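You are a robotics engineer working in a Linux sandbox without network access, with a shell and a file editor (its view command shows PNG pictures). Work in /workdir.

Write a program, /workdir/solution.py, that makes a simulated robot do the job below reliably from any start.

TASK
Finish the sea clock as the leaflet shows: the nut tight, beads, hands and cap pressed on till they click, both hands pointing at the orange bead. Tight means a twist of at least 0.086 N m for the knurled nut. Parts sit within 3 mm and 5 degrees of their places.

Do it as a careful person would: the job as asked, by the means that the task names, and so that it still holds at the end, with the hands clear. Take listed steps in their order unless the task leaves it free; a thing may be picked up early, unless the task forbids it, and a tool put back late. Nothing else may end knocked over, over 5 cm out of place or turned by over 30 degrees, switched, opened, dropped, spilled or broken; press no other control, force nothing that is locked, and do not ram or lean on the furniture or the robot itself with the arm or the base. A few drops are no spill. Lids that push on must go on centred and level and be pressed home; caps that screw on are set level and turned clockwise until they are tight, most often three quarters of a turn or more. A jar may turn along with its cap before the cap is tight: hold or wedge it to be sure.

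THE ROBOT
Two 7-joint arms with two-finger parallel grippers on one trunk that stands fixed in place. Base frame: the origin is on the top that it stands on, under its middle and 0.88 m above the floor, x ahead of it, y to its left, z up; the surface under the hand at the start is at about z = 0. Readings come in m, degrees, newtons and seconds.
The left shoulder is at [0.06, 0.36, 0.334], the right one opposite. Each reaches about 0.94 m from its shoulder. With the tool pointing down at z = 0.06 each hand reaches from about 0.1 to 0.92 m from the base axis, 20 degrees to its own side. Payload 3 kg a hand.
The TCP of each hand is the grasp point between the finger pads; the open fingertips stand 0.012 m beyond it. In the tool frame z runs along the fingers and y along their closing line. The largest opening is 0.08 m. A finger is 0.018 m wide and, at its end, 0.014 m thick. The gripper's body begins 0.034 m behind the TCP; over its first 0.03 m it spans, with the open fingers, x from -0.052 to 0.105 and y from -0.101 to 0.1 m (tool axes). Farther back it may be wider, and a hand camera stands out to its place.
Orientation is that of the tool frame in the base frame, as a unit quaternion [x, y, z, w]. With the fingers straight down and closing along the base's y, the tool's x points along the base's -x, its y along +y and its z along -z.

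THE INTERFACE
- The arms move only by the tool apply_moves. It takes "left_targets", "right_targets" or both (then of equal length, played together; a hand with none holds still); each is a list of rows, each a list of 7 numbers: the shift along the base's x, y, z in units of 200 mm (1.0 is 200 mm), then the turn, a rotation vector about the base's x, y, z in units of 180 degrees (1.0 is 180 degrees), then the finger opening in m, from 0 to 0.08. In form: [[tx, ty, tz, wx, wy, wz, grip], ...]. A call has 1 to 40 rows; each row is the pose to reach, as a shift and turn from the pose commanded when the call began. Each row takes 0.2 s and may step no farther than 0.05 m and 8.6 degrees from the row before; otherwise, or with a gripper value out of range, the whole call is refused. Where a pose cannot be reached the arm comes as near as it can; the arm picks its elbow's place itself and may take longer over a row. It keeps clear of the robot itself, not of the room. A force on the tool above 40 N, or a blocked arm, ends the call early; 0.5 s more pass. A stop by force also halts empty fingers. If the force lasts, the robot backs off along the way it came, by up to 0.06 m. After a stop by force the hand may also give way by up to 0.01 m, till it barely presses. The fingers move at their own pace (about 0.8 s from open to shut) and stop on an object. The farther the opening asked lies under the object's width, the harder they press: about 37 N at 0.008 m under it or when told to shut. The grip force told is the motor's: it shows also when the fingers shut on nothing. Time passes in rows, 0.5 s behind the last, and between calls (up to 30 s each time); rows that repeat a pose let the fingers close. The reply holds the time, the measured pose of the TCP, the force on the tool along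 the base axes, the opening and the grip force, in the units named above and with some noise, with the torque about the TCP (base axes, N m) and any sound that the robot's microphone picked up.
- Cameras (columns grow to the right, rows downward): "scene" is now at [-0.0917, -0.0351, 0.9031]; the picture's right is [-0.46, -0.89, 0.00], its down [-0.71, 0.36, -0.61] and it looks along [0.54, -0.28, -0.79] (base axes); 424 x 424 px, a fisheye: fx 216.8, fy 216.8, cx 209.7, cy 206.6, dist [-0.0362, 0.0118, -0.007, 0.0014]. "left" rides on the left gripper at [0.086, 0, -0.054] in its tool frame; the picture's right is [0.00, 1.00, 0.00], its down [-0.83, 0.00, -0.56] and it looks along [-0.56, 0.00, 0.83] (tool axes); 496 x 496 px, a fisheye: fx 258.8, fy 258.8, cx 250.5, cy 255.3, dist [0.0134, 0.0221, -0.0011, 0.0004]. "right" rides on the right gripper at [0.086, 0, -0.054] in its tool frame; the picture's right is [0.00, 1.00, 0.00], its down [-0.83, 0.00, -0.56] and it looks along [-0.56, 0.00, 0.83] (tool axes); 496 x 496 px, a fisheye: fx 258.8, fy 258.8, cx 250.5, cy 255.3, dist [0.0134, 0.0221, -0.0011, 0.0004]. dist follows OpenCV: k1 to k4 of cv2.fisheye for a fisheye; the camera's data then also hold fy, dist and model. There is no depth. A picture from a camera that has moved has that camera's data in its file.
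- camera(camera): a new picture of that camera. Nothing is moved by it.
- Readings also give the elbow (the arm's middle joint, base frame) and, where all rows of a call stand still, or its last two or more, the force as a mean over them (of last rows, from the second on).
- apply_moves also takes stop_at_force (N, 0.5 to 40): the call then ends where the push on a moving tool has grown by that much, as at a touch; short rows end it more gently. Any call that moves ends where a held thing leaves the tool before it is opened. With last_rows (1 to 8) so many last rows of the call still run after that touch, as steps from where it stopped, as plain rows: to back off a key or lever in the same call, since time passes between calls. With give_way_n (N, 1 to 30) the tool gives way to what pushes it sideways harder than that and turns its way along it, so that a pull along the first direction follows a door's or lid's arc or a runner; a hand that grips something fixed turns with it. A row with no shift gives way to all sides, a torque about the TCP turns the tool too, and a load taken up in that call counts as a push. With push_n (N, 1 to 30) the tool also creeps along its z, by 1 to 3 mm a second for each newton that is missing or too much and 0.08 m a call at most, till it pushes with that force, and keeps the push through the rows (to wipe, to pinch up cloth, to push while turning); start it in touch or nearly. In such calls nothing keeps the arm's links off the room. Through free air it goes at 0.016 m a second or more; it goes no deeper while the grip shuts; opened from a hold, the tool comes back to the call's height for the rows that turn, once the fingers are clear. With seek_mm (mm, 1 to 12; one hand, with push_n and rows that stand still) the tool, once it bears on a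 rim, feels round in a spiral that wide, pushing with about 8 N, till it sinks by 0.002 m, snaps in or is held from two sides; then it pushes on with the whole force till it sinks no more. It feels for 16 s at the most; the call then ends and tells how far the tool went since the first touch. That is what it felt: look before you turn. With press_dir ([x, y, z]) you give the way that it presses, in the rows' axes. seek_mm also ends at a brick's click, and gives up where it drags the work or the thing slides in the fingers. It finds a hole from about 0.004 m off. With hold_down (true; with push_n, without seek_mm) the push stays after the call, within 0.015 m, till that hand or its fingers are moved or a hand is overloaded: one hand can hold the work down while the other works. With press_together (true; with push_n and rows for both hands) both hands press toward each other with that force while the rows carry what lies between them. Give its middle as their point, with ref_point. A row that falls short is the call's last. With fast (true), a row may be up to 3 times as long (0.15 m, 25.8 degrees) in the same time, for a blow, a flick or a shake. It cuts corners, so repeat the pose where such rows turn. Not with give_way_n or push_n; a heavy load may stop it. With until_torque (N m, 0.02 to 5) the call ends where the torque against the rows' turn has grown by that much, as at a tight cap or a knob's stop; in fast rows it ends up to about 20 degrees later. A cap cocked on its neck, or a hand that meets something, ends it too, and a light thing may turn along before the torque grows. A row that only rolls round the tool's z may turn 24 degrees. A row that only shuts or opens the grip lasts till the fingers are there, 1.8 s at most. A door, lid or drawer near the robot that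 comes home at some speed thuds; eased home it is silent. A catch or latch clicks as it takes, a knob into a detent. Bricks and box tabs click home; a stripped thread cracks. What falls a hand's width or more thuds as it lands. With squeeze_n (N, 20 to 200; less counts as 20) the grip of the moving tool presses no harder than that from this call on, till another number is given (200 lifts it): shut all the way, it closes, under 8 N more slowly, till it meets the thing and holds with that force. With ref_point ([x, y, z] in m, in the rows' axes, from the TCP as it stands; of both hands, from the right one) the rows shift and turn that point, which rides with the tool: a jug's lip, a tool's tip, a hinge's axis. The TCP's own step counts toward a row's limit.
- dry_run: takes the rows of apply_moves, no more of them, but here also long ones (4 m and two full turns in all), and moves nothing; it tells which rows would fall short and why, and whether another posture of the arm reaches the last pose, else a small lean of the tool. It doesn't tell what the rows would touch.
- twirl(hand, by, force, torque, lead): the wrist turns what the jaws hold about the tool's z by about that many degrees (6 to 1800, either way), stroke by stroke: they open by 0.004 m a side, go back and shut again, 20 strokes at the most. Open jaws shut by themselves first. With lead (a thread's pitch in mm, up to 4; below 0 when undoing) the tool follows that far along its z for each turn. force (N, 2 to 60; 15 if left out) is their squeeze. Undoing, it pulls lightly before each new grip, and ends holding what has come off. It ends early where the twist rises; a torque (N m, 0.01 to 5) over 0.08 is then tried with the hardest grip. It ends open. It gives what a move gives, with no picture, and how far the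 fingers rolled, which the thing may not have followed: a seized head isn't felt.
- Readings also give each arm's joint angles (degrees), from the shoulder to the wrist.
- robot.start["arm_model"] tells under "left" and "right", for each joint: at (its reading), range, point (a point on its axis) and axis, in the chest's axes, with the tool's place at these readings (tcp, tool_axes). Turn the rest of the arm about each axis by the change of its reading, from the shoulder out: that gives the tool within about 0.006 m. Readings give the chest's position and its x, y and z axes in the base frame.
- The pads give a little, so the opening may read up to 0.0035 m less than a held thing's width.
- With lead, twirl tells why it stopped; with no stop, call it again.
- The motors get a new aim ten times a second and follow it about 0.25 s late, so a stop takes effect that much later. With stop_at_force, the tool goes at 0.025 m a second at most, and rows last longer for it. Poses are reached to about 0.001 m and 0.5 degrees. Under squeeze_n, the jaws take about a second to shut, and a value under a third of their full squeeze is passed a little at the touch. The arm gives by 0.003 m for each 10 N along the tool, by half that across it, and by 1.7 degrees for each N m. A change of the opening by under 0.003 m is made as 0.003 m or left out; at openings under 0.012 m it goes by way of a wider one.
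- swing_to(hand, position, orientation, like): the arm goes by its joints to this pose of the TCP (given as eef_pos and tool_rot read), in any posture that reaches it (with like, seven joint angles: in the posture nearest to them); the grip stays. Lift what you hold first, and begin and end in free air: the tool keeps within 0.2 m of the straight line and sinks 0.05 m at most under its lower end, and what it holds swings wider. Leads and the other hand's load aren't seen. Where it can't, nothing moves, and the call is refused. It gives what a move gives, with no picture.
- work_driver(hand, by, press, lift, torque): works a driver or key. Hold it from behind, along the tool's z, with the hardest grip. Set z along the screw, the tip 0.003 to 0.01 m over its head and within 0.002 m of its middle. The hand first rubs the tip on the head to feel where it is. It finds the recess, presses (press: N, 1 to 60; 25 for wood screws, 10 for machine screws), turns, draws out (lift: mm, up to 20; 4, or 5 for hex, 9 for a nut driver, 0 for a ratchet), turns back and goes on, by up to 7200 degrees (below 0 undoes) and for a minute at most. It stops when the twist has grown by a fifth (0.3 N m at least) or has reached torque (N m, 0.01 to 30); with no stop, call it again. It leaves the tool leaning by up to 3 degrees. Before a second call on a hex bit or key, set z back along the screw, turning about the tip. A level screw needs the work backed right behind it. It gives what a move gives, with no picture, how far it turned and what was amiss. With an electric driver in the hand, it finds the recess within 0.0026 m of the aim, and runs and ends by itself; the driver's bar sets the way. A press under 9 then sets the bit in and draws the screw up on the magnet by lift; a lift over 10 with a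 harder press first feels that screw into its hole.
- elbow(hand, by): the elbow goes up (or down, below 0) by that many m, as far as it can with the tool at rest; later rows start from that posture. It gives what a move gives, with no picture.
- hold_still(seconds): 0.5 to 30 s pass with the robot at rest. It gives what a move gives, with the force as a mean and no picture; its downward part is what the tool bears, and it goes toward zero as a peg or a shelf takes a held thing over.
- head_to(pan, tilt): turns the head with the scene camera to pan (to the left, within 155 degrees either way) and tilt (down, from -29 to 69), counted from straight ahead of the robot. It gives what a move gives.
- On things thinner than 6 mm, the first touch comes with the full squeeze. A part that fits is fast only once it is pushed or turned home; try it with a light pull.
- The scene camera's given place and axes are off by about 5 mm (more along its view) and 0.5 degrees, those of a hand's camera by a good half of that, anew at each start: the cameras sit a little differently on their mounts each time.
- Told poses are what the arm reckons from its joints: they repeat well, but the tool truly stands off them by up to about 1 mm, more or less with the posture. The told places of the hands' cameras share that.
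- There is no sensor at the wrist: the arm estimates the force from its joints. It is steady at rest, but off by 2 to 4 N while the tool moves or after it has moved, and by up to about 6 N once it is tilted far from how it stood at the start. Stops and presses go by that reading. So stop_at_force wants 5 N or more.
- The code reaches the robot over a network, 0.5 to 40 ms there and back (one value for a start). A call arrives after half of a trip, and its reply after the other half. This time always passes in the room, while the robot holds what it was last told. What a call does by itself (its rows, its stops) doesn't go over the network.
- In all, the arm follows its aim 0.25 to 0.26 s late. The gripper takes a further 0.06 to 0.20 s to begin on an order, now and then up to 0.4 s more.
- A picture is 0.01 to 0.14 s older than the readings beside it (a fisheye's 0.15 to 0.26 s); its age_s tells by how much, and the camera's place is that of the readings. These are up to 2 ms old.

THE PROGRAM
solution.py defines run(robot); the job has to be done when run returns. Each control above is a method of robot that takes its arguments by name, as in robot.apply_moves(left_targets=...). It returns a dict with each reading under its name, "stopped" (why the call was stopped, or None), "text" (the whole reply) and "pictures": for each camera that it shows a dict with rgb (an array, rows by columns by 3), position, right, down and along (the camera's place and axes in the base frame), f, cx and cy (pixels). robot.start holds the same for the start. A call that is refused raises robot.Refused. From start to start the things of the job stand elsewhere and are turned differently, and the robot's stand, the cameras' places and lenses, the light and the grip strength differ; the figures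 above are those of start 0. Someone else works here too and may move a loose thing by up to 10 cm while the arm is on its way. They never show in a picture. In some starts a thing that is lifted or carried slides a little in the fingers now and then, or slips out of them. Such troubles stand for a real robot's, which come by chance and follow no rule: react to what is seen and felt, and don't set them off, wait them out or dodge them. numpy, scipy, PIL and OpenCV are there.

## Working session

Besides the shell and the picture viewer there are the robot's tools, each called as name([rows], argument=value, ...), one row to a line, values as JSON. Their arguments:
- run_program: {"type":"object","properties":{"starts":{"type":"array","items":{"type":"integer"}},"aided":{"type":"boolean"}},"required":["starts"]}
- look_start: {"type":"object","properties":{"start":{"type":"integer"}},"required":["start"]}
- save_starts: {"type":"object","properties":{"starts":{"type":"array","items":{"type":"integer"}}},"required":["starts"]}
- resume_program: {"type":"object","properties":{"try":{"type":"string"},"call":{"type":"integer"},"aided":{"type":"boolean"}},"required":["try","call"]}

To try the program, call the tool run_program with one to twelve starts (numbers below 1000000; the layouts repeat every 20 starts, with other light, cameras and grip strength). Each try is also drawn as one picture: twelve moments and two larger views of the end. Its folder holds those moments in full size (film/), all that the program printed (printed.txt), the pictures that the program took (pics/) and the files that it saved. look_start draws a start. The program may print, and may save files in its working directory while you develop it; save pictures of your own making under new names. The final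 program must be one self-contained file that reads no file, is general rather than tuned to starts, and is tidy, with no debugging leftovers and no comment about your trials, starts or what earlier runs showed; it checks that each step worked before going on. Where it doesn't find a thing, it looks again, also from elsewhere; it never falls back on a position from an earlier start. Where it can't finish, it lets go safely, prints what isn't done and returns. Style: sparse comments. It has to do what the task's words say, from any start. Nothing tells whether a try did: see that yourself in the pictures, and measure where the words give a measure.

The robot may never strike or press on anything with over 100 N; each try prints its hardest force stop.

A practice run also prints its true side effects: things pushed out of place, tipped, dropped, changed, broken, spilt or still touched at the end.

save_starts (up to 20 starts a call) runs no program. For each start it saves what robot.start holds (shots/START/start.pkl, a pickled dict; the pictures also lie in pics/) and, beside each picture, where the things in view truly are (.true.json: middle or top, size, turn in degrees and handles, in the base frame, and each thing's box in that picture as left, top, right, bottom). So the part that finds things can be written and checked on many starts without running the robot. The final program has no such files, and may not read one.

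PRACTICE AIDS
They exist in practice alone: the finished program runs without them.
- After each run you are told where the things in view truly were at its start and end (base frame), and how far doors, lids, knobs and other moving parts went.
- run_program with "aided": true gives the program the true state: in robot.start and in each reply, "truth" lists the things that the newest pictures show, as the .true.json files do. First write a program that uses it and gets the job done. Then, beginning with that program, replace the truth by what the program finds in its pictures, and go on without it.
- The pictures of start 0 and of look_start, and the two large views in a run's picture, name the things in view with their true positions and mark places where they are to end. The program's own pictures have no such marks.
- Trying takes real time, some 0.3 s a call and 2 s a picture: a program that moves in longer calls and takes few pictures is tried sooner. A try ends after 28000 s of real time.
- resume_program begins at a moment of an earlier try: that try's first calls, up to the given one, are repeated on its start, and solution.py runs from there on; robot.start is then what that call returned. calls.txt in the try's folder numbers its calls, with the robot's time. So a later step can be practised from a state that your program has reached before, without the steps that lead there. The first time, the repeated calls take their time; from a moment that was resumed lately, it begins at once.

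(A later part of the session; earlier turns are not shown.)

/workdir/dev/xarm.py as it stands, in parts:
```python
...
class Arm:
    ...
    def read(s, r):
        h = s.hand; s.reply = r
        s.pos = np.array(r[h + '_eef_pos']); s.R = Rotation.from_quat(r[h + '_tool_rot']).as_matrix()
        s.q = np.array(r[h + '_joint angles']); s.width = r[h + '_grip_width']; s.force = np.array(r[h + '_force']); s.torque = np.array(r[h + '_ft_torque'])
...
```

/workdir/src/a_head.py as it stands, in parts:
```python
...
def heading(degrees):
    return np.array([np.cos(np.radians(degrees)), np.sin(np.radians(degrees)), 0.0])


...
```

```bash
cd /workdir; cat runs/017_start13/printed.txt | cut -c1-250
```

```text
swing like[ 63  19   0 130   0  31  63] r t 72.6 [0.2999, 0.1185, 0.1103] aim- [-0.1  0.5  0.3] [-0.1  0.1  0. ] q [ 65  19  -2 130   1  31  62] F [-1.1, 0.1, 1.6] Tz 0.11 w 0.032 
at knurled nut r t 76.7 [0.3005, 0.1184, 0.0246] aim- [0.5 0.4 0.1] [-0.1  0.1  0.2] q [ 65  31  -1 128   2  21  62] F [-0.5, 0.6, 0.3] Tz 0.35 w 0.032 
grip r t 77.6 [0.3005, 0.1184, 0.0247] aim- [0.5 0.4 0.2] [-0.1  0.1  0.2] q [ 65  31  -1 128   2  21  62] F [-0.4, 0.5, 0.4] Tz 0.34 w 0.0228 
   truth [('knurled nut', [0.3, 0.118, 0.014], -80.0, 0, [0.009, 0.018])]
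lift r t 80.9 [0.3003, 0.1178, 0.1194] aim- [ 0.3 -0.2 -0.6] [-0.1  0.1  0.2] q [ 65  18  -1 130   1  32  62] F [0.4, 1.2, 0.2] Tz 0.17 w 0.0228 
swing like[  57    3    0  153    0   24 -163] r t 86.9 [0.2893, -0.01, 0.1198] aim- [ 0.3  0.  -0.2] [ 0.  0. -0.] q [  48    3    9  153   -1   24 -162] F [1.0, 1.1, -0.6] Tz 0.22 w 0.0224 
over r t 88.2 [0.2889, -0.0103, 0.0919] aim- [-0.1 -0.3 -0.1] [-0.   0.1 -0.1] q [  54    8    2  153   -1   19 -162] F [0.4, 0.5, 0.4] Tz 0.27 w 0.0224 
   truth [('knurled nut', [0.289, -0.01, 0.081], 145.0, 0, [0.076, 0.085])]
down r t 93.4 [0.2891, -0.0099, 0.0596] aim- [0.1 0.1 7.6] [-0.   0.1 -0. ] q [  54   14    2  152   -2   14 -162] F [-0.4, 0.8, 1.1] Tz 0.28 w 0.0218 ["stopped in row 23 (right hand): the force on the tool changed by as much as was asked; the comman
   truth [('knurled nut', [0.288, -0.01, 0.048], 154.0, 0, [0.044, 0.053])]
press r t 94.8 [0.2891, -0.0098, 0.0596] aim- [0.1 0.2 3. ] [0. 0. 0.] q [  54   14    2  152   -2   14 -162] F [-2.2, -1.4, 9.3] Tz 0.31 w 0.0218 
turn r t 98.9 [0.2884, -0.01, 0.0586] aim- [-0.6  0.   2.6] [0.3 0.3 0. ] q [101  20 -37 149  40  19  24] F [-5.0, -2.1, 12.4] Tz 0.16 w 0.0218 
ease r t 99.8 [0.2884, -0.01, 0.0586] aim- [-0.6  0.   0. ] [0.3 0.3 0.1] q [101  20 -37 149  40  19  24] F [-3.8, -0.2, 2.3] Tz 0.18 w 0.0218 
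open r t 100.7 [0.2894, -0.01, 0.0586] aim- [0.4 0.  0. ] [0.3 0.3 0.1] q [101  20 -37 149  40  19  24] F [-0.6, -0.1, 1.3] Tz 0.12 w 0.0316 
back r t 103.2 [0.2891, -0.0099, 0.0582] aim- [ 0.1  0.1 -0.4] [-0.1 -0.3  0.5] q [  53   15    3  152   -4   14 -161] F [-1.4, 1.1, 0.8] Tz 0.22 w 0.0316 
   truth [('knurled nut', [0.289, -0.01, 0.048], -63.0, 0, [0.043, 0.052])]
   truth [('clock face', [0.289, -0.01, 0.041], -90.0, 0, [0.009, 0.073])]
shut r t 104.1 [0.2892, -0.01, 0.0584] aim- [ 0.2  0.  -0.2] [-0.1 -0.1 -0.1] q [  53   15    3  152   -4   14 -160] F [-1.2, 1.7, 1.1] Tz 0.22 w 0.0224 
press r t 105.4 [0.2892, -0.0099, 0.0584] aim- [0.2 0.1 2.8] [-0.1 -0.3 -0.1] q [  53   15    3  152   -4   14 -160] F [-2.8, -1.1, 9.4] Tz 0.22 w 0.0224 
turn r t 109.5 [0.2886, -0.01, 0.0578] aim- [-0.4  0.   2.8] [ 0.  -0.1  0.1] q [103  20 -38 149  41  19  23] F [-0.5, -1.3, 10.8] Tz 0.0 w 0.0224 
ease r t 110.5 [0.2886, -0.01, 0.0579] aim- [-0.4  0.   0.1] [ 0.  -0.1  0.2] q [103  20 -38 149  41  19  23] F [0.9, 1.1, 0.9] Tz 0.0 w 0.0224 
open r t 111.4 [0.2886, -0.01, 0.0578] aim- [-0.4  0.   0. ] [ 0.  -0.1  0.2] q [103  20 -38 149  41  19  23] F [0.1, 0.9, 0.8] Tz 0.04 w 0.0326 
back r t 113.9 [0.2885, -0.0099, 0.0576] aim- [-0.5  0.1 -0.2] [-0.1 -0.3  0.2] q [  55   15    1  152   -2   14 -162] F [0.3, 0.4, 0.3] Tz 0.21 w 0.0326 
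   truth [('knurled nut', [0.289, -0.01, 0.047], 80.0, 0, [0.043, 0.052])]
   truth [('clock face', [0.289, -0.01, 0.041], -90.0, 0, [0.009, 0.073])]
shut r t 114.8 [0.2886, -0.01, 0.0578] aim- [-0.4  0.   0. ] [-0.1 -0.3  0.2] q [  55   15    1  152   -2   14 -162] F [-0.1, 0.1, 0.5] Tz 0.25 w 0.0231 
press r t 116.1 [0.2886, -0.0099, 0.0577] aim- [-0.4  0.1  2.9] [-0.1 -0.3  0.2] q [  55   15    1  152   -2   14 -162] F [-2.2, -2.2, 8.6] Tz 0.21 w 0.0231 
turn r t 120.2 [0.2894, -0.0097, 0.0572] aim- [0.4 0.3 3. ] [0.1 0.1 0. ] q [104  21 -39 149  43  19  22] F [-2.9, -1.8, 10.2] Tz 0.17 w 0.0231 
ease r t 121.1 [0.2894, -0.0097, 0.0573] aim- [0.4 0.3 0.1] [0.1 0.1 0. ] q [104  21 -39 149  43  19  22] F [-1.1, 0.8, 0.5] Tz 0.21 w 0.0231 
open r t 122.0 [0.2894, -0.0098, 0.0572] aim- [0.4 0.2 0. ] [0.1 0.1 0. ] q [104  21 -39 149  43  19  22] F [-1.0, 0.3, 0.3] Tz 0.14 w 0.0323 
back r t 124.5 [0.2885, -0.0102, 0.057] aim- [-0.5 -0.2 -0.2] [-0.1 -0.4  0.5] q [  57   15    0  152   -1   13 -163] F [-0.2, 0.8, 1.3] Tz 0.13 w 0.0323 
   truth [('knurled nut', [0.289, -0.01, 0.047], -137.0, 0, [0.042, 0.051])]
   truth [('clock face', [0.289, -0.01, 0.041], -90.0, 0, [0.009, 0.073])]
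shut r t 125.5 [0.2885, -0.0102, 0.0572] aim- [-0.5 -0.2  0. ] [ 0.  -0.4 -0.1] q [  57   15    0  152    0   13 -163] F [-0.5, 0.8, 1.8] Tz 0.12 w 0.0235 
press r t 126.8 [0.2885, -0.0102, 0.0571] aim- [-0.5 -0.2  2.9] [ 0.  -0.4 -0.1] q [  57   15    0  152    0   13 -163] F [-1.9, -1.8, 9.9] Tz 0.11 w 0.0235 
turn r t 131.0 [0.2897, -0.0097, 0.0566] aim- [0.7 0.3 3. ] [0.3 0.1 0. ] q [105  22 -40 149  44  20  20] F [0.0, -1.7, 10.6] Tz 0.17 w 0.0231 
ease r t 131.9 [0.2897, -0.0097, 0.0567] aim- [0.7 0.3 0.1] [0.3 0.2 0. ] q [105  22 -40 149  44  20  20] F [1.8, 0.6, 1.0] Tz 0.14 w 0.0231 
open r t 132.8 [0.2889, -0.0097, 0.0565] aim- [-0.1  0.3 -0.1] [0.3 0.1 0. ] q [105  21 -40 149  44  20  21] F [-0.5, -0.2, 0.8] Tz 0.11 w 0.0323 
back r t 135.3 [0.289, -0.0099, 0.0567] aim- [0.  0.1 0.1] [0.  0.  0.7] q [  58   15    0  152    1   14 -164] F [-0.1, 0.5, 0.3] Tz 0.13 w 0.0323 
   truth [('knurled nut', [0.289, -0.01, 0.046], 8.0, 0, [0.042, 0.051])]
   truth [('clock face', [0.289, -0.01, 0.041], -90.0, 0, [0.009, 0.073])]
shut r t 136.4 [0.289, -0.0099, 0.0567] aim- [0.  0.1 0.1] [-0.  0. -0.] q [  58   15   -1  152    1   14 -164] F [-0.5, 1.2, 0.6] Tz 0.15 w 0.0228 
press r t 137.7 [0.289, -0.0098, 0.0566] aim- [0.  0.2 3. ] [-0.  -0.  -0.1] q [  58   15   -1  152    1   14 -164] F [-2.2, -1.4, 8.9] Tz 0.12 w 0.0228 
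turn r t 143.4 [0.2888, -0.0095, 0.0561] aim- [-0.2  0.5  3.1] [ 0.2 -0.1  0. ] q [106  22 -40 149  45  20  20] F [-2.9, -0.5, 11.2] Tz 0.11 w 0.0218 
ease r t 144.3 [0.2888, -0.0098, 0.0562] aim- [-0.2  0.2  0.1] [ 0.2 -0.1  0.1] q [106  22 -40 149  45  20  20] F [-0.7, 3.6, 0.9] Tz 0.1 w 0.0218 
open r t 145.2 [0.2889, -0.0099, 0.0561] aim- [-0.1  0.1  0. ] [ 0.2 -0.1  0.1] q [106  22 -40 149  45  20  20] F [-0.5, 0.9, 1.1] Tz 0.1 w 0.032 
back r t 147.8 [0.2892, -0.0098, 0.056] aim- [ 0.2  0.2 -0.1] [-0.1 -0.4  0.2] q [  59   15   -2  152    1   13 -164] F [-2.0, 0.3, -0.2] Tz 0.14 w 0.032 
   truth [('knurled nut', [0.289, -0.01, 0.045], 160.0, 0, [0.041, 0.05])]
   truth [('clock face', [0.289, -0.01, 0.041], -90.0, 0, [0.009, 0.073])]
shut r t 148.7 [0.2892, -0.0098, 0.0561] aim- [0.2 0.2 0. ] [-0.  -0.3  0.1] q [  59   15   -2  152    1   13 -164] F [-2.6, 0.7, -0.1] Tz 0.16 w 0.0221 
press r t 150.0 [0.2893, -0.0097, 0.056] aim- [0.3 0.3 2.9] [ 0.2 -0.4 -0. ] q [  59   15   -2  152    1   13 -164] F [-1.0, -2.3, 7.6] Tz 0.15 w 0.0221 
turn r t 154.9 [0.2893, -0.0096, 0.0555] aim- [0.3 0.4 3. ] [-0.1 -0.1  0.2] q [107  22 -41 148  46  20  19] F [0.6, -0.8, 11.2] Tz 0.12 w 0.0218 
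ease r t 155.8 [0.2892, -0.0096, 0.0556] aim- [0.2 0.4 0.1] [-0.1 -0.1  0.2] q [107  22 -41 148  46  20  20] F [2.2, 1.4, 0.8] Tz 0.17 w 0.0218 
open r t 156.7 [0.289, -0.0098, 0.0554] aim- [ 0.   0.2 -0.1] [-0.1 -0.1  0.2] q [107  22 -41 148  46  20  20] F [-0.6, 0.9, 1.0] Tz 0.13 w 0.032 
back r t 159.2 [0.2892, -0.0095, 0.0555] aim- [0.2 0.5 0. ] [-0.2 -0.2  0.6] q [  60   15   -2  152    2   14 -165] F [-0.3, 1.1, 0.7] Tz 0.1 w 0.032 
   truth [('knurled nut', [0.289, -0.01, 0.045], -61.0, 0, [0.04, 0.049])]
   truth [('clock face', [0.289, -0.01, 0.041], -90.0, 0, [0.009, 0.073])]
shut r t 160.2 [0.289, -0.0097, 0.0556] aim- [0.  0.3 0.1] [-0.2 -0.2 -0. ] q [  60   15   -3  152    2   14 -165] F [0.0, 0.1, 1.3] Tz 0.08 w 0.0228 
press r t 161.5 [0.289, -0.0097, 0.0555] aim- [0.  0.3 3. ] [-0.1 -0.1 -0. ] q [  60   15   -2  152    2   13 -165] F [-1.6, -2.2, 9.3] Tz 0.06 w 0.0228 
turn r t 165.6 [0.2894, -0.0097, 0.0548] aim- [0.4 0.3 2.9] [ 0.2 -0.   0. ] q [107  23 -41 148  47  20  19] F [-1.6, -2.2, 11.9] Tz 0.02 w 0.0228 
ease r t 166.5 [0.2893, -0.0097, 0.0548] aim- [0.3 0.3 0. ] [ 0.2 -0.1  0.1] q [107  23 -41 148  47  20  19] F [0.1, 0.1, 2.1] Tz 0.07 w 0.0228 
open r t 167.4 [0.2892, -0.0099, 0.0546] aim- [ 0.2  0.1 -0.2] [ 0.2 -0.1  0.1] q [107  23 -41 148  47  20  19] F [-0.4, 0.4, 1.4] Tz 0.01 w 0.0326 
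back r t 169.9 [0.2887, -0.01, 0.0547] aim- [-0.3  0.  -0.1] [-0.1 -0.   0.4] q [  59   15   -2  152    2   14 -165] F [-0.8, 1.1, 0.8] Tz 0.14 w 0.0326 
   truth [('knurled nut', [0.289, -0.01, 0.044], 81.0, 0, [0.04, 0.049])]
   truth [('clock face', [0.289, -0.01, 0.041], -90.0, 0, [0.009, 0.073])]
shut r t 171.0 [0.2887, -0.0101, 0.0547] aim- [-0.3 -0.1 -0.1] [-0.1 -0.   0.2] q [  59   15   -2  152    2   14 -165] F [-0.7, 1.1, 0.9] Tz 0.18 w 0.0231 
press r t 172.3 [0.2887, -0.0101, 0.0547] aim- [-0.3 -0.1  2.9] [-0.1 -0.   0.2] q [  59   15   -2  152    2   13 -165] F [-2.5, -1.4, 9.5] Tz 0.2 w 0.0231 
turn r t 176.4 [0.2896, -0.0095, 0.0543] aim- [0.6 0.5 3.1] [ 0.3 -0.1  0.2] q [108  23 -42 148  48  21  18] F [1.2, 1.3, 9.8] Tz 0.04 w 0.0231 
ease r t 177.3 [0.2892, -0.0099, 0.0543] aim- [0.2 0.1 0. ] [ 0.3 -0.1  0.4] q [108  23 -42 148  48  20  18] F [2.0, 2.6, 0.6] Tz 0.09 w 0.0231 
open r t 178.7 [0.2882, -0.0099, 0.0544] aim- [-0.8  0.1  0.1] [ 0.3 -0.1 -0.2] q [108  23 -42 148  48  20  18] F [0.0, 0.4, 1.4] Tz 0.02 w 0.0323 
back r t 181.2 [0.2882, -0.0103, 0.0541] aim- [-0.8 -0.3 -0.2] [-0.1 -0.   0.3] q [  62   15   -4  152    4   13 -167] F [-0.2, -0.5, -0.5] Tz 0.32 w 0.0323 
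   truth [('knurled nut', [0.289, -0.01, 0.044], -135.0, 0, [0.039, 0.048])]
   truth [('clock face', [0.289, -0.01, 0.041], -90.0, 0, [0.009, 0.073])]
shut r t 182.2 [0.2883, -0.01, 0.0544] aim- [-0.7  0.   0.1] [-0.2 -0.1  0.2] q [  62   15   -4  152    4   13 -167] F [0.0, -0.6, -0.1] Tz 0.32 w 0.0231 
press r t 183.5 [0.2883, -0.01, 0.0543] aim- [-0.7  0.   3. ] [-0.2 -0.1  0.2] q [  62   15   -4  152    4   13 -166] F [-1.5, -3.1, 8.3] Tz 0.27 w 0.0231 
turn r t 187.6 [0.2892, -0.0096, 0.0538] aim- [0.2 0.4 3.1] [ 0.  -0.  -0.1] q [109  24 -43 148  49  21  18] F [-3.0, -0.6, 11.8] Tz 0.16 w 0.0231 
ease r t 188.5 [0.2892, -0.0096, 0.0538] aim- [0.2 0.4 0. ] [ 0.  -0.  -0.1] q [109  24 -43 148  49  21  18] F [-0.5, 1.8, 0.6] Tz 0.18 w 0.0231 
open r t 189.4 [0.2893, -0.0096, 0.0537] aim- [ 0.3  0.4 -0.1] [ 0.  -0.  -0.2] q [109  24 -43 148  49  21  18] F [0.0, 1.2, 0.9] Tz 0.11 w 0.0323 
back r t 191.9 [0.289, -0.0095, 0.0535] aim- [ 0.   0.5 -0.3] [ 0.3 -0.2  0.3] q [  62   16   -4  152    5   12 -167] F [-0.9, 0.3, 0.5] Tz 0.08 w 0.0323 
   truth [('knurled nut', [0.289, -0.01, 0.043], 9.0, 0, [0.039, 0.048])]
   truth [('clock face', [0.289, -0.01, 0.041], -90.0, 0, [0.009, 0.073])]
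shut r t 192.8 [0.2891, -0.0094, 0.0537] aim- [ 0.1  0.6 -0.1] [-0.1 -0.3  0.1] q [  63   16   -5  151    5   13 -167] F [-1.2, 0.6, 1.1] Tz 0.09 w 0.0224 
press r t 194.1 [0.2891, -0.0094, 0.0537] aim- [0.1 0.6 2.9] [ 0.1 -0.2  0.1] q [  62   16   -5  152    5   13 -167] F [-3.0, 0.2, 8.5] Tz 0.08 w 0.0224 
turn r t 199.8 [0.2882, -0.0095, 0.0531] aim- [-0.8  0.5  2.9] [ 0.2 -0.1  0.4] q [110  24 -43 148  50  21  16] F [-3.9, -2.9, 11.7] Tz 0.06 w 0.0218 
ease r t 200.8 [0.2882, -0.0095, 0.0531] aim- [-0.8  0.5  0. ] [ 0.2 -0.1  0.1] q [110  24 -44 148  50  21  17] F [0.7, -0.1, 1.3] Tz -0.02 w 0.0218 
open r t 201.7 [0.2884, -0.0108, 0.0533] aim- [-0.6 -0.8  0.2] [ 0.2 -0.1  0.1] q [110  24 -44 148  50  21  16] F [-0.3, 0.4, 0.9] Tz -0.08 w 0.0316 
back r t 204.3 [0.2886, -0.0098, 0.0527] aim- [-0.4  0.2 -0.4] [ 0.2 -0.2  0.2] q [  63   16   -5  152    6   12 -168] F [-0.6, 0.4, 0.9] Tz 0.26 w 0.0316 
   truth [('knurled nut', [0.289, -0.01, 0.042], 161.0, 0, [0.038, 0.047])]
   truth [('clock face', [0.289, -0.01, 0.041], -90.0, 0, [0.009, 0.073])]
shut r t 205.2 [0.2887, -0.0096, 0.053] aim- [-0.3  0.4 -0.1] [-0.2 -0.2  0.2] q [  63   16   -5  151    5   13 -167] F [0.1, 0.4, 1.5] Tz 0.35 w 0.0224 
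press r t 206.5 [0.2887, -0.0096, 0.053] aim- [-0.3  0.4  2.9] [-0.1 -0.3  0.2] q [  63   16   -5  151    5   13 -167] F [-1.8, -2.3, 9.7] Tz 0.33 w 0.0224 
turn r t 211.9 [0.2901, -0.0092, 0.0532] aim- [1.1 0.8 3.7] [0.4 0.1 0.2] q [109  24 -43 148  50  21  16] F [-1.5, 0.5, 12.9] Tz 0.23 w 0.0231 
ease r t 212.8 [0.2899, -0.0097, 0.0532] aim- [0.9 0.3 0. ] [0.3 0.  0. ] q [109  24 -43 148  50  21  16] F [1.3, 2.8, -0.3] Tz 0.16 w 0.0231 
open r t 214.2 [0.2887, -0.0099, 0.0532] aim- [-0.3  0.1  0. ] [ 0.3  0.  -0.1] q [110  24 -43 148  50  21  16] F [-0.5, 0.6, -0.4] Tz 0.17 w 0.032 
back r t 216.8 [0.2885, -0.0099, 0.0535] aim- [-0.5  0.1  0.3] [ 0.1 -0.2  0.1] q [  64   16   -6  152    7   13 -168] F [-0.1, 1.1, 0.4] Tz 0.13 w 0.032 
   truth [('knurled nut', [0.289, -0.01, 0.042], 147.0, 0, [0.038, 0.047])]
   truth [('clock face', [0.289, -0.01, 0.041], -90.0, 0, [0.009, 0.073])]
shut r t 217.9 [0.2885, -0.0098, 0.0536] aim- [-0.5  0.2  0.4] [ 0.1 -0.2 -0. ] q [  64   16   -6  152    7   13 -168] F [-0.5, 1.4, 0.6] Tz 0.06 w 0.0221 
press r t 219.2 [0.2885, -0.0098, 0.0535] aim- [-0.5  0.2  3.3] [ 0.1 -0.2 -0.1] q [  64   16   -6  152    7   13 -168] F [-2.0, -1.0, 9.2] Tz 0.03 w 0.0221 
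turn r t 220.2 [0.2894, -0.0093, 0.0532] aim- [0.4 0.7 3.6] [   0.6    0.2 -153. ] q [  65   16   -6  152    7   13 -160] F [1.0, 1.7, 0.2] Tz 0.06 w 0.0218 ['stopped in row 3 (right hand): the torque grew by the amount asked; the commanded pose is n
ease r t 220.9 [0.2889, -0.0098, 0.0532] aim- [-0.1  0.2  0. ] [-0.   0.1 -0.2] q [  65   16   -6  152    7   13 -159] F [2.7, 2.1, 0.1] Tz -0.02 w 0.0218 
open r t 222.0 [0.2889, -0.0098, 0.0531] aim- [-0.1  0.2 -0.1] [-0.   0.1 -0.2] q [  65   16   -6  152    7   13 -159] F [0.4, 0.7, 0.2] Tz -0.12 w 0.032 
back r t 222.7 [0.289, -0.0098, 0.053] aim- [ 0.   0.2 -0.2] [-0.  -0.  -0.1] q [  62   16   -4  152    5   12 -167] F [-0.1, 0.1, 1.3] Tz 0.03 w 0.032 
   truth [('knurled nut', [0.288, -0.01, 0.042], 146.0, 0, [0.038, 0.047])]
   truth [('clock face', [0.288, -0.01, 0.041], -91.0, 0, [0.009, 0.073])]
up r t 224.4 [0.2895, -0.0099, 0.1196] aim- [ 0.5  0.1 -0.4] [-0.  -0.  -0.2] q [  63    3   -6  153    0   23 -163] F [-1.1, 1.1, 0.4] Tz 0.17 w 0.032 
```

```bash
cd /workdir; cat > src/b_view.py <<'EOF'


class View:
    """A fisheye picture and its camera's pose, corrected by what is known of the mount."""

    def __init__(self, picture, mount):
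        self.rgb = np.asarray(picture['rgb'], np.float32)
        U, _, Vt = np.linalg.svd(np.column_stack([picture['right'], picture['down'], picture['along']]))
        self.told_R, self.told_eye = U @ Vt, np.array(picture['position'], float)
        self.f = np.array([picture['f'], picture['fy']])
        self.centre = np.array([picture['cx'], picture['cy']])
        self.dist = np.array(picture['dist'])
        self.correct(mount)

    def correct(self, mount):
        self.eye = self.told_eye + self.told_R @ mount[:3]
        self.R = self.told_R @ cv2.Rodrigues(np.array(mount[3:]))[0]

    def bend(self, t):
        k, s = self.dist, t * t
        return t * (1 + s * (k[0] + s * (k[1] + s * (k[2] + s * k[3]))))

    def project(self, points):
        q = (np.asarray(points) - self.eye) @ self.R
        r = np.hypot(q[..., 0], q[..., 1]) + 1e-12
        return q[..., :2] * (self.bend(np.arctan2(r, q[..., 2])) / r)[..., None] * self.f + self.centre

    def ray(self, pixels):
        m = (np.asarray(pixels, float) - self.centre) / self.f
        d = np.linalg.norm(m, axis=-1) + 1e-12
        t = d.copy()
        for _ in range(12):
            t += d - self.bend(t)
        return np.concatenate([m * (np.sin(t) / d)[..., None], np.cos(t)[..., None]], -1) @ self.R.T

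    def on_plane(self, pixels, z):
        d = self.ray(pixels)
        return self.eye + d * ((z - self.eye[2]) / d[..., 2])[..., None]

    def sample(self, points, image=None):
        px = self.project(points).astype(np.float32)
        px = px.reshape(-1, px.shape[-2], 2)
        out = cv2.remap(self.rgb if image is None else image, px, None, cv2.INTER_LINEAR)
        return out.reshape(np.shape(points)[:-1] + out.shape[2:])


def grid(centre, half_x, half_y, step):
    """Points of a level patch; rows run along x and columns along y."""
    x, y = (np.arange(-round(h / step), round(h / step) + 1) * step for h in (half_x, half_y))
    return np.stack(np.broadcast_arrays(centre[0] + x[:, None], centre[1] + y[None, :], centre[2]), -1)
EOF
cat > dev/lib.py <<'EOF'
import glob, pickle, sys, os, time
for f in sorted(glob.glob('/workdir/src/[a-y]_*.py')): exec(compile(open(f).read(), f, 'exec'))
np.set_printoptions(suppress=True, precision=4, linewidth=200)
def save(n, im): cv2.imwrite(n, cv2.cvtColor(np.clip(im,0,255).astype(np.uint8), cv2.COLOR_RGB2BGR) if im.ndim == 3 else np.clip(im,0,255).astype(np.uint8))
def tile(ims, cols):
    h=max(i.shape[0] for i in ims); w=max(i.shape[1] for i in ims)
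    rows=(len(ims)+cols-1)//cols
    M=np.zeros((rows*h,cols*w,3),np.uint8)
    for k,i in enumerate(ims):
        if i.ndim==2: i=np.dstack([i]*3)
        M[(k//cols)*h:(k//cols)*h+i.shape[0],(k%cols)*w:(k%cols)*w+i.shape[1]]=np.clip(i,0,255)
    return M
def label(im, t, col=(255,255,0)):
    im=np.ascontiguousarray(np.clip(im,0,255).astype(np.uint8))
    if im.ndim==2: im=np.dstack([im]*3)
    cv2.putText(im,str(t),(2,12),cv2.FONT_HERSHEY_SIMPLEX,0.4,col,1); return im
def load(run): return pickle.load(open(glob.glob(f'/workdir/runs/{run}*/views.pkl')[0],'rb'))
def truth(v):
    t=v['truth']; return t['things'] if isinstance(t,dict) else t
EOF
cat > /tmp/t.py <<'EOF'
exec(open('dev/lib.py').read())
V=load('015')
ims=[]
for v in V[:8]:
    w=View(v,np.zeros(6)); ims.append(w.rgb)
save('/tmp/a.png',tile(ims,4))
ims=[View(v,np.zeros(6)).sample(grid([0.289,-0.01,0.0353],0.09,0.09,0.0005)) for v in V[:8]]
save('/tmp/b.png',tile(ims,4))
EOF
python3 /tmp/t.py
```

```text
(no output)
```

View /tmp/a.png

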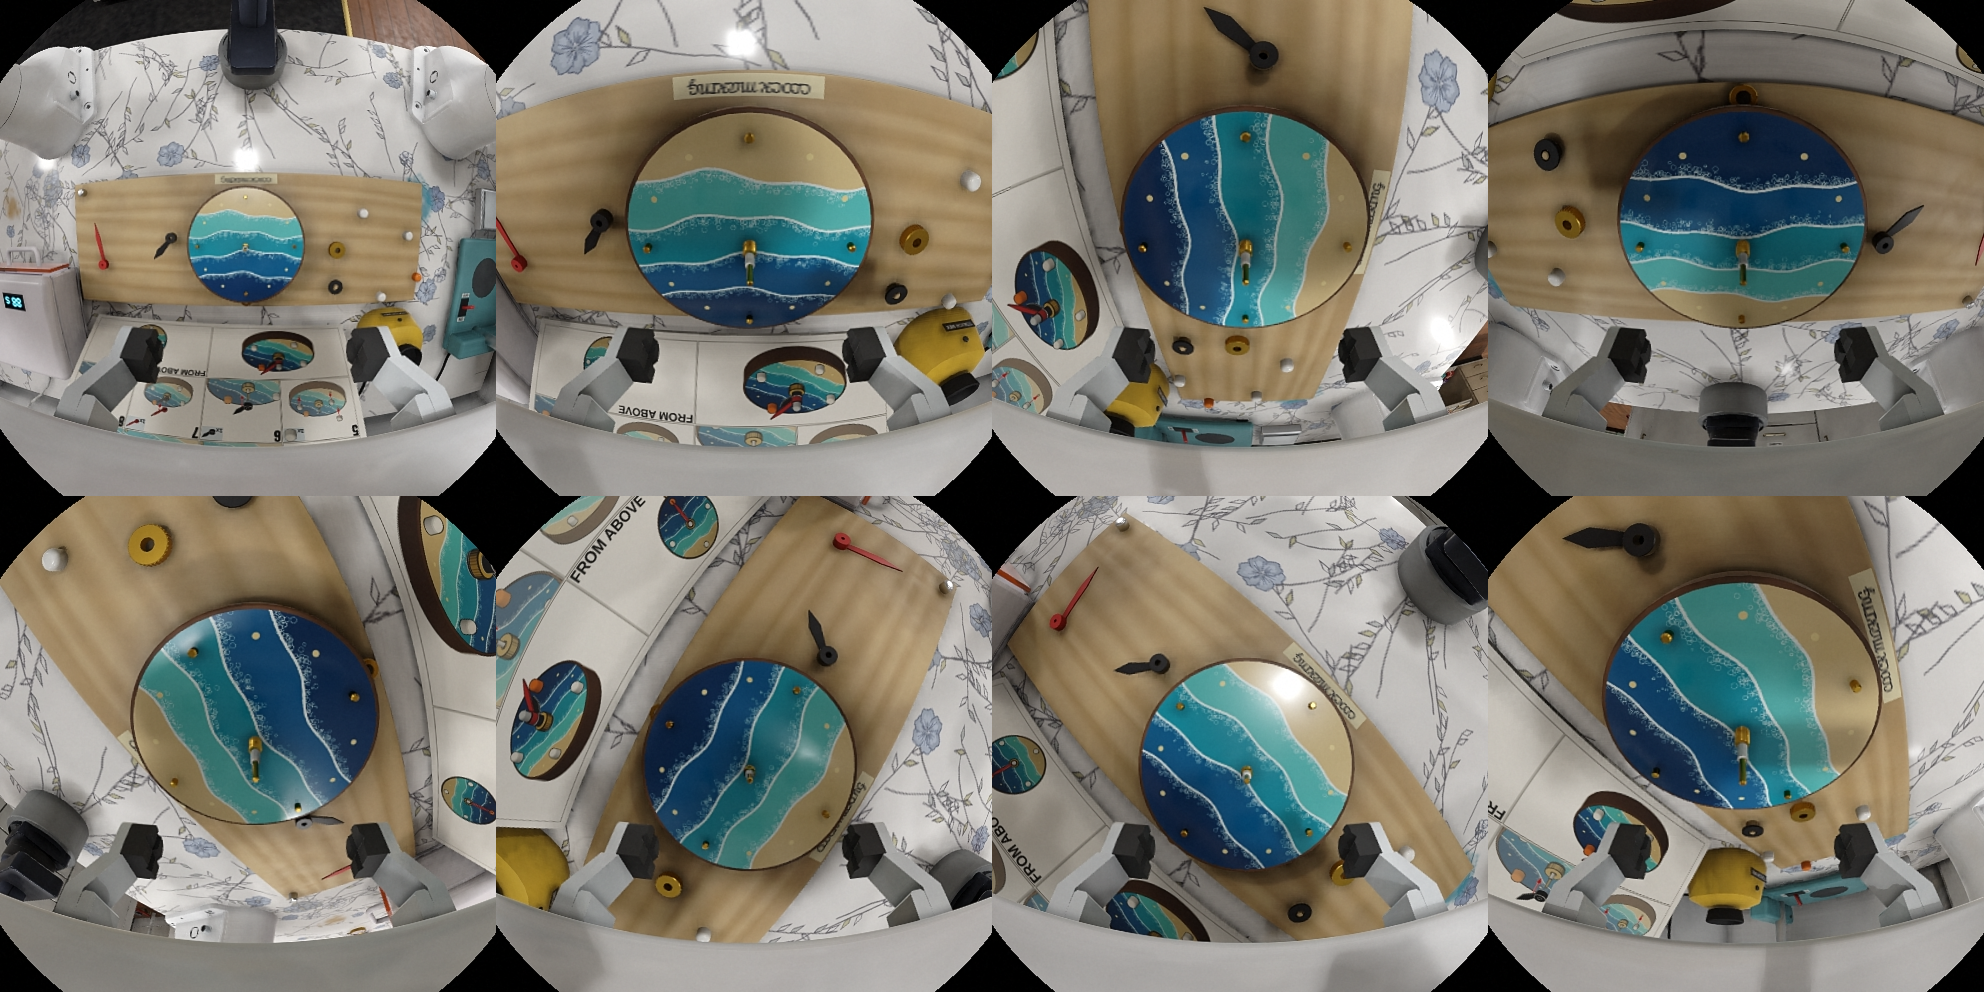

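View /tmp/b.png

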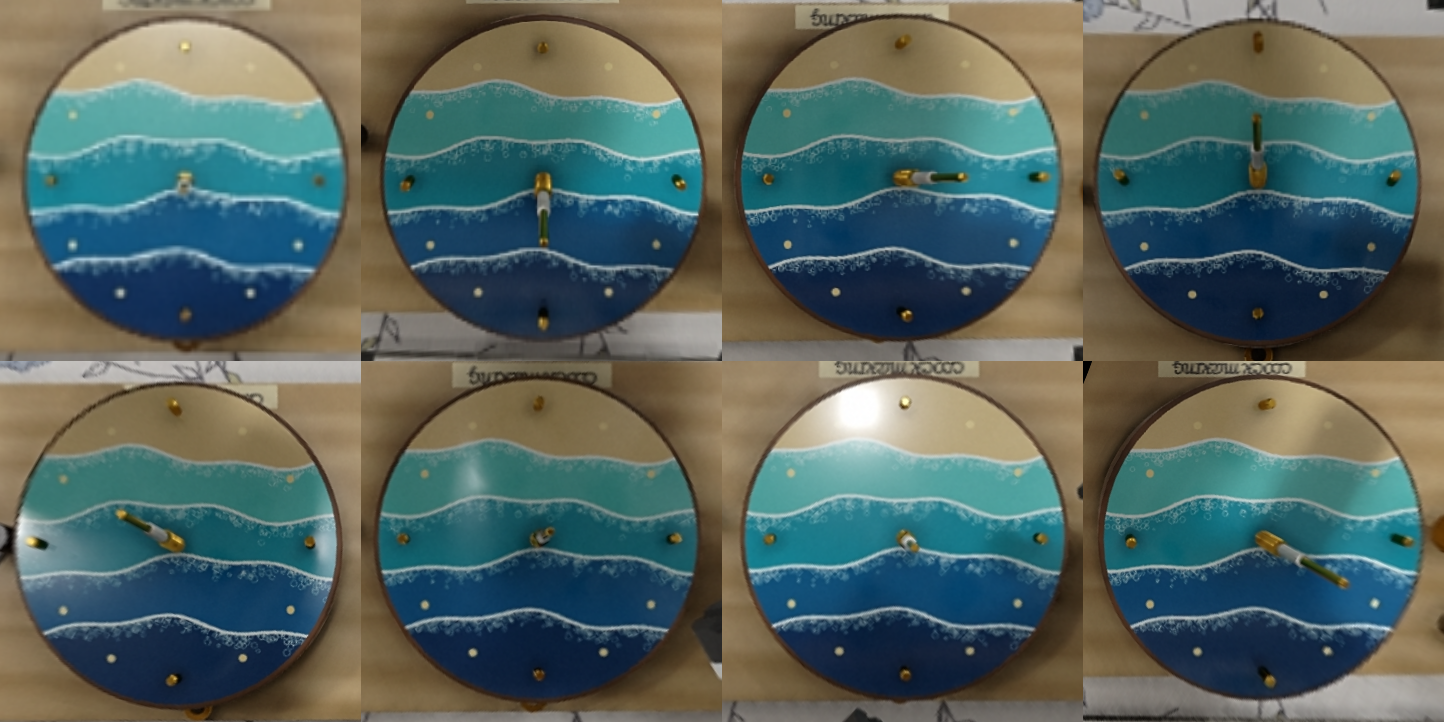

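```bash
cd /workdir; cat > src/d_clock.py <<'EOF'


FACE_Z, FACE_RADIUS, DOT_RADIUS, PIN_RADIUS = 0.0353, 0.081, 0.0645, 0.066
DOT_HOURS = (1, 2, 4, 5, 7, 8, 10, 11)


class Clock:
    """The middle of the face and the bearing of twelve o'clock."""

    def __init__(self, centre, noon):
        self.centre, self.noon = np.array(centre, float), noon

    def at(self, hour, radius):
        return self.centre + radius * heading(self.noon - 30 * hour)


def coolness(rgb):
    return (rgb[..., 1] + rgb[..., 2] - 2 * rgb[..., 0]) / (rgb.sum(-1) + 30)


def spot_clock(view):
    """The rough place of the clock, by its sea and its strip of sand."""
    step = 0.003
    points = grid([0.27, view.eye[1], FACE_Z], 0.24, 0.6, step)
    sea = np.clip((coolness(view.sample(points)) - 0.05) / 0.25, 0, 1).astype(np.float32)
    near = grid([0, 0, 0], 0.096, 0.096, step)
    r = np.linalg.norm(near, axis=-1)
    best = (0.0, None)
    for noon in range(0, 360, 10):
        water = (r < FACE_RADIUS - 0.003) & (near @ heading(noon) > -0.043)
        dry = ~water & (r < 0.096)
        score = cv2.matchTemplate(sea, (water / water.sum() - dry / dry.sum()).astype(np.float32), cv2.TM_CCORR)
        i, j = np.unravel_index(score.argmax(), score.shape)
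        if score[i, j] > best[0]:
            best = (score[i, j], Clock(points[i + len(near) // 2, j + len(near) // 2], noon))
    return best[1] if best[0] > 0.5 else None


def find_dots(view, clock, reach, twist):
    """(hour, pixel) of each painted dot that shows, searched round a guess of the clock's place."""
    step = 0.0004
    points = grid(clock.centre, 0.075 + reach, 0.075 + reach, step)
    red = np.sqrt(view.sample(points)[..., 0] + 10)
    core, fine = cv2.GaussianBlur(red, (0, 0), 2.0), cv2.GaussianBlur(red, (0, 0), 1.2)
    ring = np.zeros((21, 21), np.uint8)
    cv2.circle(ring, (10, 10), 9, 1)
    rise = np.clip(core - cv2.dilate(core, ring), 0, 1.5)
    wide, n, mid = cv2.GaussianBlur(rise, (0, 0), 2.0), round(reach / step), len(points) // 2
    best = (-1.0, None)
    for noon in clock.noon + np.arange(-twist, twist + 0.1, 0.5):
        cells = np.array([mid + np.round(DOT_RADIUS / step * heading(noon - 30 * h)[:2]) for h in DOT_HOURS], int)
        score = sum(wide[i - n:i + n + 1, j - n:j + n + 1] for i, j in cells)
        if score.max() > best[0]:
            best = (score.max(), cells + np.unravel_index(score.argmax(), score.shape) - n)
    dots = []
    offsets = np.stack(np.mgrid[-11:12, -11:12], -1)
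    distance = np.linalg.norm(offsets, axis=-1)
    for hour, (i, j) in zip(DOT_HOURS, best[1]):
        local = rise[i - 6:i + 7, j - 6:j + 7]
        if local.max() < 0.3:
            continue
        i, j = np.array([i, j]) + np.unravel_index(local.argmax(), local.shape) - 6
        patch = fine[i - 11:i + 12, j - 11:j + 12] ** 2
        floor = np.median(patch[distance > 8.5])
        weight = np.clip((patch - floor) / (patch[11, 11] - floor) - 0.35, 0, 0.4) * (distance < 8.5)
        shift = (weight[..., None] * offsets).sum((0, 1)) / weight.sum()
        dots.append((hour, view.project(points[i, j] + np.r_[shift * step, 0])))
    return dots


def fit_clock(sightings, clock, mount=None):
    """Fits the clock, and the camera's mount if one is given, to (view, dots) pairs."""
    def unpack(x):
        return Clock([x[0], x[1], x[3] if mount is not None else clock.centre[2]], np.degrees(x[2]))

    def misses(x):
        out = []
        for view, dots in sightings:
            if mount is not None:
                view.correct(x[4:])
            places = np.array([unpack(x).at(hour, DOT_RADIUS) for hour, _ in dots])
            out.append((view.project(places) - [pixel for _, pixel in dots]).ravel() / 0.3)
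        if mount is not None:
            out.append(np.r_[(x[3] - FACE_Z) / 0.001, x[4:7] / 0.005, x[7:] / 0.008])
        return np.concatenate(out)

    x = np.r_[clock.centre[:2], np.radians(clock.noon)]
    if mount is not None:
        x = np.r_[x, clock.centre[2], mount]
    for loss in ('soft_l1', 'cauchy'):
        x = least_squares(misses, x, loss=loss, f_scale=1.5, x_scale=0.001).x
    count = sum(len(dots) for _, dots in sightings)
    pixels = 0.3 * np.linalg.norm(misses(x)[:2 * count].reshape(-1, 2), axis=1)
    return unpack(x), x[4:], pixels
EOF
cat > /tmp/t.py <<'EOF'
exec(open('dev/lib.py').read())
for run,sel in (('015',range(0,8)),('005',range(0,16)),('005',[0,2,7,10,12,13,14]),('005',range(20,36)),('005',[20,22,27,30,32,33,34])):
    V=load(run); W=[View(V[i],np.zeros(6)) for i in sel]
    t=time.time(); c=spot_clock(W[0]); print(c.centre,c.noon,time.time()-t)
    S=[(w,find_dots(w,c,0.012,15)) for w in W]; print([len(d) for _,d in S],time.time()-t)
    c,m,e=fit_clock(S,c,np.zeros(6)); print(c.centre,c.noon,m[:3]*1000,np.degrees(m[3:]),np.percentile(e,[50,80,95,100]),time.time()-t)
    S=[(w,find_dots(w,c,0.002,1)) for w in W]; print([len(d) for _,d in S])
    c,m,e=fit_clock(S,c,m); print(c.centre,c.noon,m[:3]*1000,np.degrees(m[3:]),np.percentile(e,[50,80,95,100]))
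    for s in S:
        k,_,e=fit_clock([s],c); print('   ',np.round((k.centre-c.centre)*1000,2),round(k.noon-c.noon,2),[h for h,_ in s[1]],np.round(e,2))
EOF
python3 /tmp/t.py
```

```text
[ 0.291  -0.0084  0.0353] 0 0.04668092727661133
[7, 8, 8, 7, 7, 8, 7, 7] 0.22317910194396973
[ 0.2891 -0.0108  0.0357] -0.30238305923122344 [-0.5007  0.153   2.0558] [-0.046  -0.4317  0.2416] [0.5237 0.7953 1.032  1.5297] 0.3487818241119385
[7, 8, 8, 7, 7, 8, 7, 7]
[ 0.2891 -0.0108  0.0357] -0.33443431959502995 [-0.5086  0.1446  2.063 ] [-0.0473 -0.4326  0.272 ] [0.5259 0.8064 1.0634 1.5451]
    [0.08 0.2  0.  ] -0.01 [1, 2, 4, 5, 7, 10, 11] [0.22 0.19 0.08 0.23 0.21 0.13 0.15]
    [-0.29 -0.04  0.  ] 0.04 [1, 2, 4, 5, 7, 8, 10, 11] [0.35 0.07 0.19 0.46 0.93 0.32 0.41 0.44]
    [0.43 0.04 0.  ] 0.27 [1, 2, 4, 5, 7, 8, 10, 11] [0.17 0.25 0.23 0.28 0.27 0.26 0.22 0.14]
    [ 0.06 -0.19  0.  ] -0.16 [1, 2, 4, 5, 8, 10, 11] [0.23 0.22 0.17 0.23 0.32 0.14 0.23]
    [-0.12 -0.2   0.  ] 0.01 [1, 2, 4, 5, 8, 10, 11] [0.27 0.23 0.28 0.19 0.45 0.08 0.16]
    [0.48 0.2  0.  ] 0.12 [1, 2, 4, 5, 7, 8, 10, 11] [0.11 0.04 0.14 0.23 0.26 0.24 0.08 0.11]
    [-0.36  0.44  0.  ] 0.16 [1, 2, 4, 7, 8, 10, 11] [0.12 0.2  0.06 0.12 0.45 0.08 0.01]
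    [-0.04  0.04  0.  ] -0.07 [1, 2, 4, 5, 8, 10, 11] [0.27 0.2  0.43 0.26 0.44 0.67 0.58]
[0.27   0.0012 0.0353] 180 0.042368173599243164
[7, 8, 7, 8, 8, 6, 8, 7, 7, 7, 8, 8, 7, 8, 8, 8] 0.3738975524902344
[0.2689 0.0042 0.0355] 183.93293233209678 [3.3978 0.5246 2.6479] [-0.0135  0.0819 -0.2681] [0.4357 0.677  0.8272 1.5509] 0.6199750900268555
[7, 8, 7, 8, 8, 6, 8, 7, 7, 7, 8, 7, 7, 8, 7, 8]
[0.2689 0.0042 0.0355] 183.92658841384542 [3.393  0.5242 2.6655] [-0.009   0.0792 -0.2654] [0.4263 0.6889 0.8473 1.566 ]
    [0.18 0.23 0.  ] 0.01 [1, 2, 4, 5, 7, 10, 11] [0.1  0.13 0.26 0.36 0.19 0.23 0.14]
    [ 0.01 -0.07  0.  ] 0.01 [1, 2, 4, 5, 7, 8, 10, 11] [0.16 0.09 0.03 0.52 0.32 0.44 0.04 0.09]
    [ 0.23 -0.09  0.  ] 0.01 [1, 2, 4, 7, 8, 10, 11] [0.31 0.36 0.19 0.23 0.6  0.13 0.3 ]
    [0.1  0.47 0.  ] 0.0 [1, 2, 4, 5, 7, 8, 10, 11] [0.46 0.29 0.31 0.19 0.4  0.23 0.32 0.38]
    [0.02 0.02 0.  ] 0.02 [1, 2, 4, 5, 7, 8, 10, 11] [0.32 0.1  0.09 0.16 0.39 0.54 0.14 0.87]
    [-0.02 -0.02  0.  ] 0.02 [1, 2, 4, 5, 10, 11] [0.05 0.05 0.05 0.15 0.1  0.09]
    [0.16 0.1  0.  ] 0.12 [1, 2, 4, 5, 7, 8, 10, 11] [0.09 0.11 0.18 0.22 0.19 0.34 0.2  0.08]
    [ 0.15 -0.14  0.  ] 0.07 [1, 2, 4, 5, 7, 8, 11] [0.2  0.19 0.16 0.19 0.42 0.26 0.22]
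    [-0.22  0.1   0.  ] -0.09 [1, 2, 4, 7, 8, 10, 11] [0.18 0.31 0.47 0.67 0.2  0.39 0.28]
    [-0.23  0.03  0.  ] -0.07 [1, 2, 4, 7, 8, 10, 11] [0.05 0.25 0.26 0.26 0.26 0.28 0.14]
    [ 0.26 -0.13  0.  ] -0.1 [1, 2, 4, 5, 7, 8, 10, 11] [0.06 0.23 0.08 0.13 0.29 0.26 0.2  0.04]
    [-0.22  0.13  0.  ] -0.06 [1, 2, 4, 7, 8, 10, 11] [0.23 0.19 0.22 0.07 0.55 0.23 0.23]
    [-0.08  0.34  0.  ] -0.04 [1, 2, 4, 7, 8, 10, 11] [0.32 0.36 0.31 0.2  0.55 0.1  0.08]
    [ 0.08 -0.    0.  ] 0.07 [1, 2, 4, 5, 7, 8, 10, 11] [0.15 0.19 0.04 0.23 0.13 0.38 0.17 0.11]
    [-0.32 -0.17  0.  ] 0.07 [1, 2, 4, 7, 8, 10, 11] [0.01 0.15 0.45 0.06 0.23 0.16 0.06]
    [-0.11 -0.24  0.  ] 0.01 [1, 2, 4, 5, 7, 8, 10, 11] [0.79 0.63 0.23 0.24 0.24 0.51 0.17 0.21]
[0.27   0.0012 0.0353] 180 0.0359644889831543
[7, 7, 7, 8, 7, 8, 8] 0.16592931747436523
[0.269  0.0042 0.0361] 183.79525083898014 [3.7445 0.9524 2.1457] [ 0.0575 -0.0047 -0.1452] [0.3657 0.5479 0.6453 0.7724] 0.27639126777648926
[7, 7, 7, 8, 7, 8, 7]
[0.269  0.0042 0.0361] 183.7664165296467 [3.7598 0.9687 2.1598] [ 0.0635 -0.0101 -0.1172] [0.3821 0.5359 0.6207 0.8384]
    [0.15 0.18 0.  ] 0.02 [1, 2, 4, 5, 7, 10, 11] [0.08 0.12 0.23 0.31 0.16 0.21 0.12]
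    [0.05 0.04 0.  ] -0.0 [1, 2, 4, 7, 8, 10, 11] [0.36 0.35 0.11 0.34 0.49 0.11 0.32]
    [ 0.19 -0.07  0.  ] 0.06 [1, 2, 4, 5, 7, 8, 11] [0.2  0.22 0.21 0.19 0.5  0.25 0.33]
    [ 0.03 -0.23  0.  ] -0.11 [1, 2, 4, 5, 7, 8, 10, 11] [0.15 0.3  0.15 0.19 0.32 0.26 0.25 0.01]
    [-0.07  0.2   0.  ] -0.06 [1, 2, 4, 7, 8, 10, 11] [0.24 0.28 0.3  0.18 0.49 0.03 0.02]
    [-0.05  0.11  0.  ] 0.08 [1, 2, 4, 5, 7, 8, 10, 11] [0.03 0.17 0.07 0.19 0.12 0.31 0.26 0.07]
    [-0.26 -0.14  0.  ] 0.09 [1, 2, 4, 7, 8, 10, 11] [0.09 0.18 0.59 0.16 0.18 0.16 0.08]
[0.273  0.0075 0.0353] 180 0.03687930107116699
[8, 6, 2, 2, 2, 2, 2, 3, 3, 3, 2, 2, 2, 4, 5, 3] 0.32088422775268555
[0.2692 0.0036 0.0359] 183.91608151541644 [-2.2666 -1.2122  4.8759] [0.3453 0.0002 0.0702] [0.3305 0.5342 0.9306 1.3883] 0.5498743057250977
[8, 7, 7, 8, 8, 6, 7, 8, 7, 8, 8, 7, 7, 8, 7, 8]
[0.2692 0.0036 0.0358] 183.90353341535527 [-2.3631 -1.4154  4.9318] [0.2824 0.0465 0.0702] [0.3972 0.7228 1.3902 2.0314]
    [0.07 0.18 0.  ] 0.08 [1, 2, 4, 5, 7, 8, 10, 11] [0.22 0.19 0.23 0.18 0.24 0.47 0.24 0.26]
    [0.18 0.12 0.  ] 0.01 [1, 2, 4, 5, 8, 10, 11] [0.2  0.23 0.16 0.04 0.66 0.17 0.14]
    [0.21 0.18 0.  ] 0.02 [1, 2, 4, 7, 8, 10, 11] [0.34 0.28 0.2  0.36 0.37 0.05 0.24]
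    [0.58 0.21 0.  ] 0.07 [1, 2, 4, 5, 7, 8, 10, 11] [1.17 0.29 0.29 0.08 0.14 0.56 0.24 0.28]
    [ 0.25 -0.68  0.  ] -0.0 [1, 2, 4, 5, 7, 8, 10, 11] [0.5  0.37 0.18 0.22 0.35 0.85 0.1  0.25]
    [-0.21 -0.17  0.  ] 0.01 [1, 2, 4, 5, 10, 11] [0.1  0.11 0.21 0.49 0.13 0.16]
    [ 0.15 -0.08  0.  ] -0.01 [1, 2, 4, 7, 8, 10, 11] [0.22 0.17 0.21 0.09 0.53 0.09 0.1 ]
    [-0.14 -0.19  0.  ] -0.12 [1, 2, 4, 5, 7, 8, 10, 11] [0.09 0.18 0.3  0.18 0.16 0.26 0.25 0.02]
    [-0.07 -0.09  0.  ] 0.03 [1, 2, 4, 7, 8, 10, 11] [0.34 0.25 0.24 0.3  0.31 0.05 0.28]
    [-0.38 -0.18  0.  ] 0.06 [1, 2, 4, 5, 7, 8, 10, 11] [0.09 0.05 0.12 0.22 0.32 0.23 0.16 0.22]
    [-0.11 -0.    0.  ] 0.06 [1, 2, 4, 5, 7, 8, 10, 11] [0.29 0.26 0.38 0.31 0.11 0.46 0.24 0.24]
    [-0.02 -0.07  0.  ] -0.01 [1, 2, 4, 7, 8, 10, 11] [0.11 0.26 0.04 0.1  0.19 0.16 0.07]
    [-0.05  0.06  0.  ] 0.05 [1, 2, 4, 7, 8, 10, 11] [0.35 0.32 0.5  0.24 0.52 0.2  0.1 ]
    [0.09 0.1  0.  ] -0.03 [1, 2, 4, 5, 7, 8, 10, 11] [0.09 0.14 0.09 0.1  0.19 0.37 0.21 0.07]
    [-0.13  0.1   0.  ] -0.04 [1, 2, 4, 7, 8, 10, 11] [0.23 0.25 0.19 0.06 0.39 0.14 0.26]
    [-0.21 -0.03  0.  ] -0.05 [1, 2, 4, 5, 7, 8, 10, 11] [0.25 0.15 0.41 0.77 0.44 0.17 0.18 0.37]
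[0.273  0.0075 0.0353] 180 0.03605246543884277
[8, 2, 3, 2, 2, 4, 5] 0.13765978813171387
[0.2692 0.0036 0.0361] 183.7228092475381 [-2.3503 -1.2114  4.9551] [0.3305 0.0144 0.2255] [0.2043 0.3081 0.5991 0.7165] 0.2260570526123047
[8, 7, 8, 8, 7, 8, 7]
[0.2692 0.0036 0.036 ] 183.76568521221054 [-2.34   -1.3201  4.9321] [0.2897 0.0211 0.1973] [0.244  0.4204 0.7305 0.8082]
    [0.17 0.05 0.  ] 0.09 [1, 2, 4, 5, 7, 8, 10, 11] [0.17 0.13 0.18 0.14 0.19 0.45 0.19 0.23]
    [0.26 0.1  0.  ] 0.02 [1, 2, 4, 7, 8, 10, 11] [0.21 0.19 0.29 0.45 0.19 0.08 0.25]
    [-0.05 -0.23  0.  ] -0.12 [1, 2, 4, 5, 7, 8, 10, 11] [0.15 0.28 0.44 0.35 0.18 0.29 0.27 0.12]
    [-0.11 -0.04  0.  ] 0.06 [1, 2, 4, 5, 7, 8, 10, 11] [0.16 0.26 0.24 0.18 0.02 0.38 0.21 0.09]
    [0.01 0.09 0.  ] 0.05 [1, 2, 4, 7, 8, 10, 11] [0.22 0.13 0.35 0.13 0.42 0.18 0.05]
    [0.02 0.03 0.  ] -0.02 [1, 2, 4, 5, 7, 8, 10, 11] [0.07 0.18 0.11 0.09 0.34 0.32 0.3  0.16]
    [-0.03 -0.06  0.  ] -0.03 [1, 2, 4, 7, 8, 10, 11] [0.13 0.12 0.05 0.11 0.27 0.08 0.17]
```

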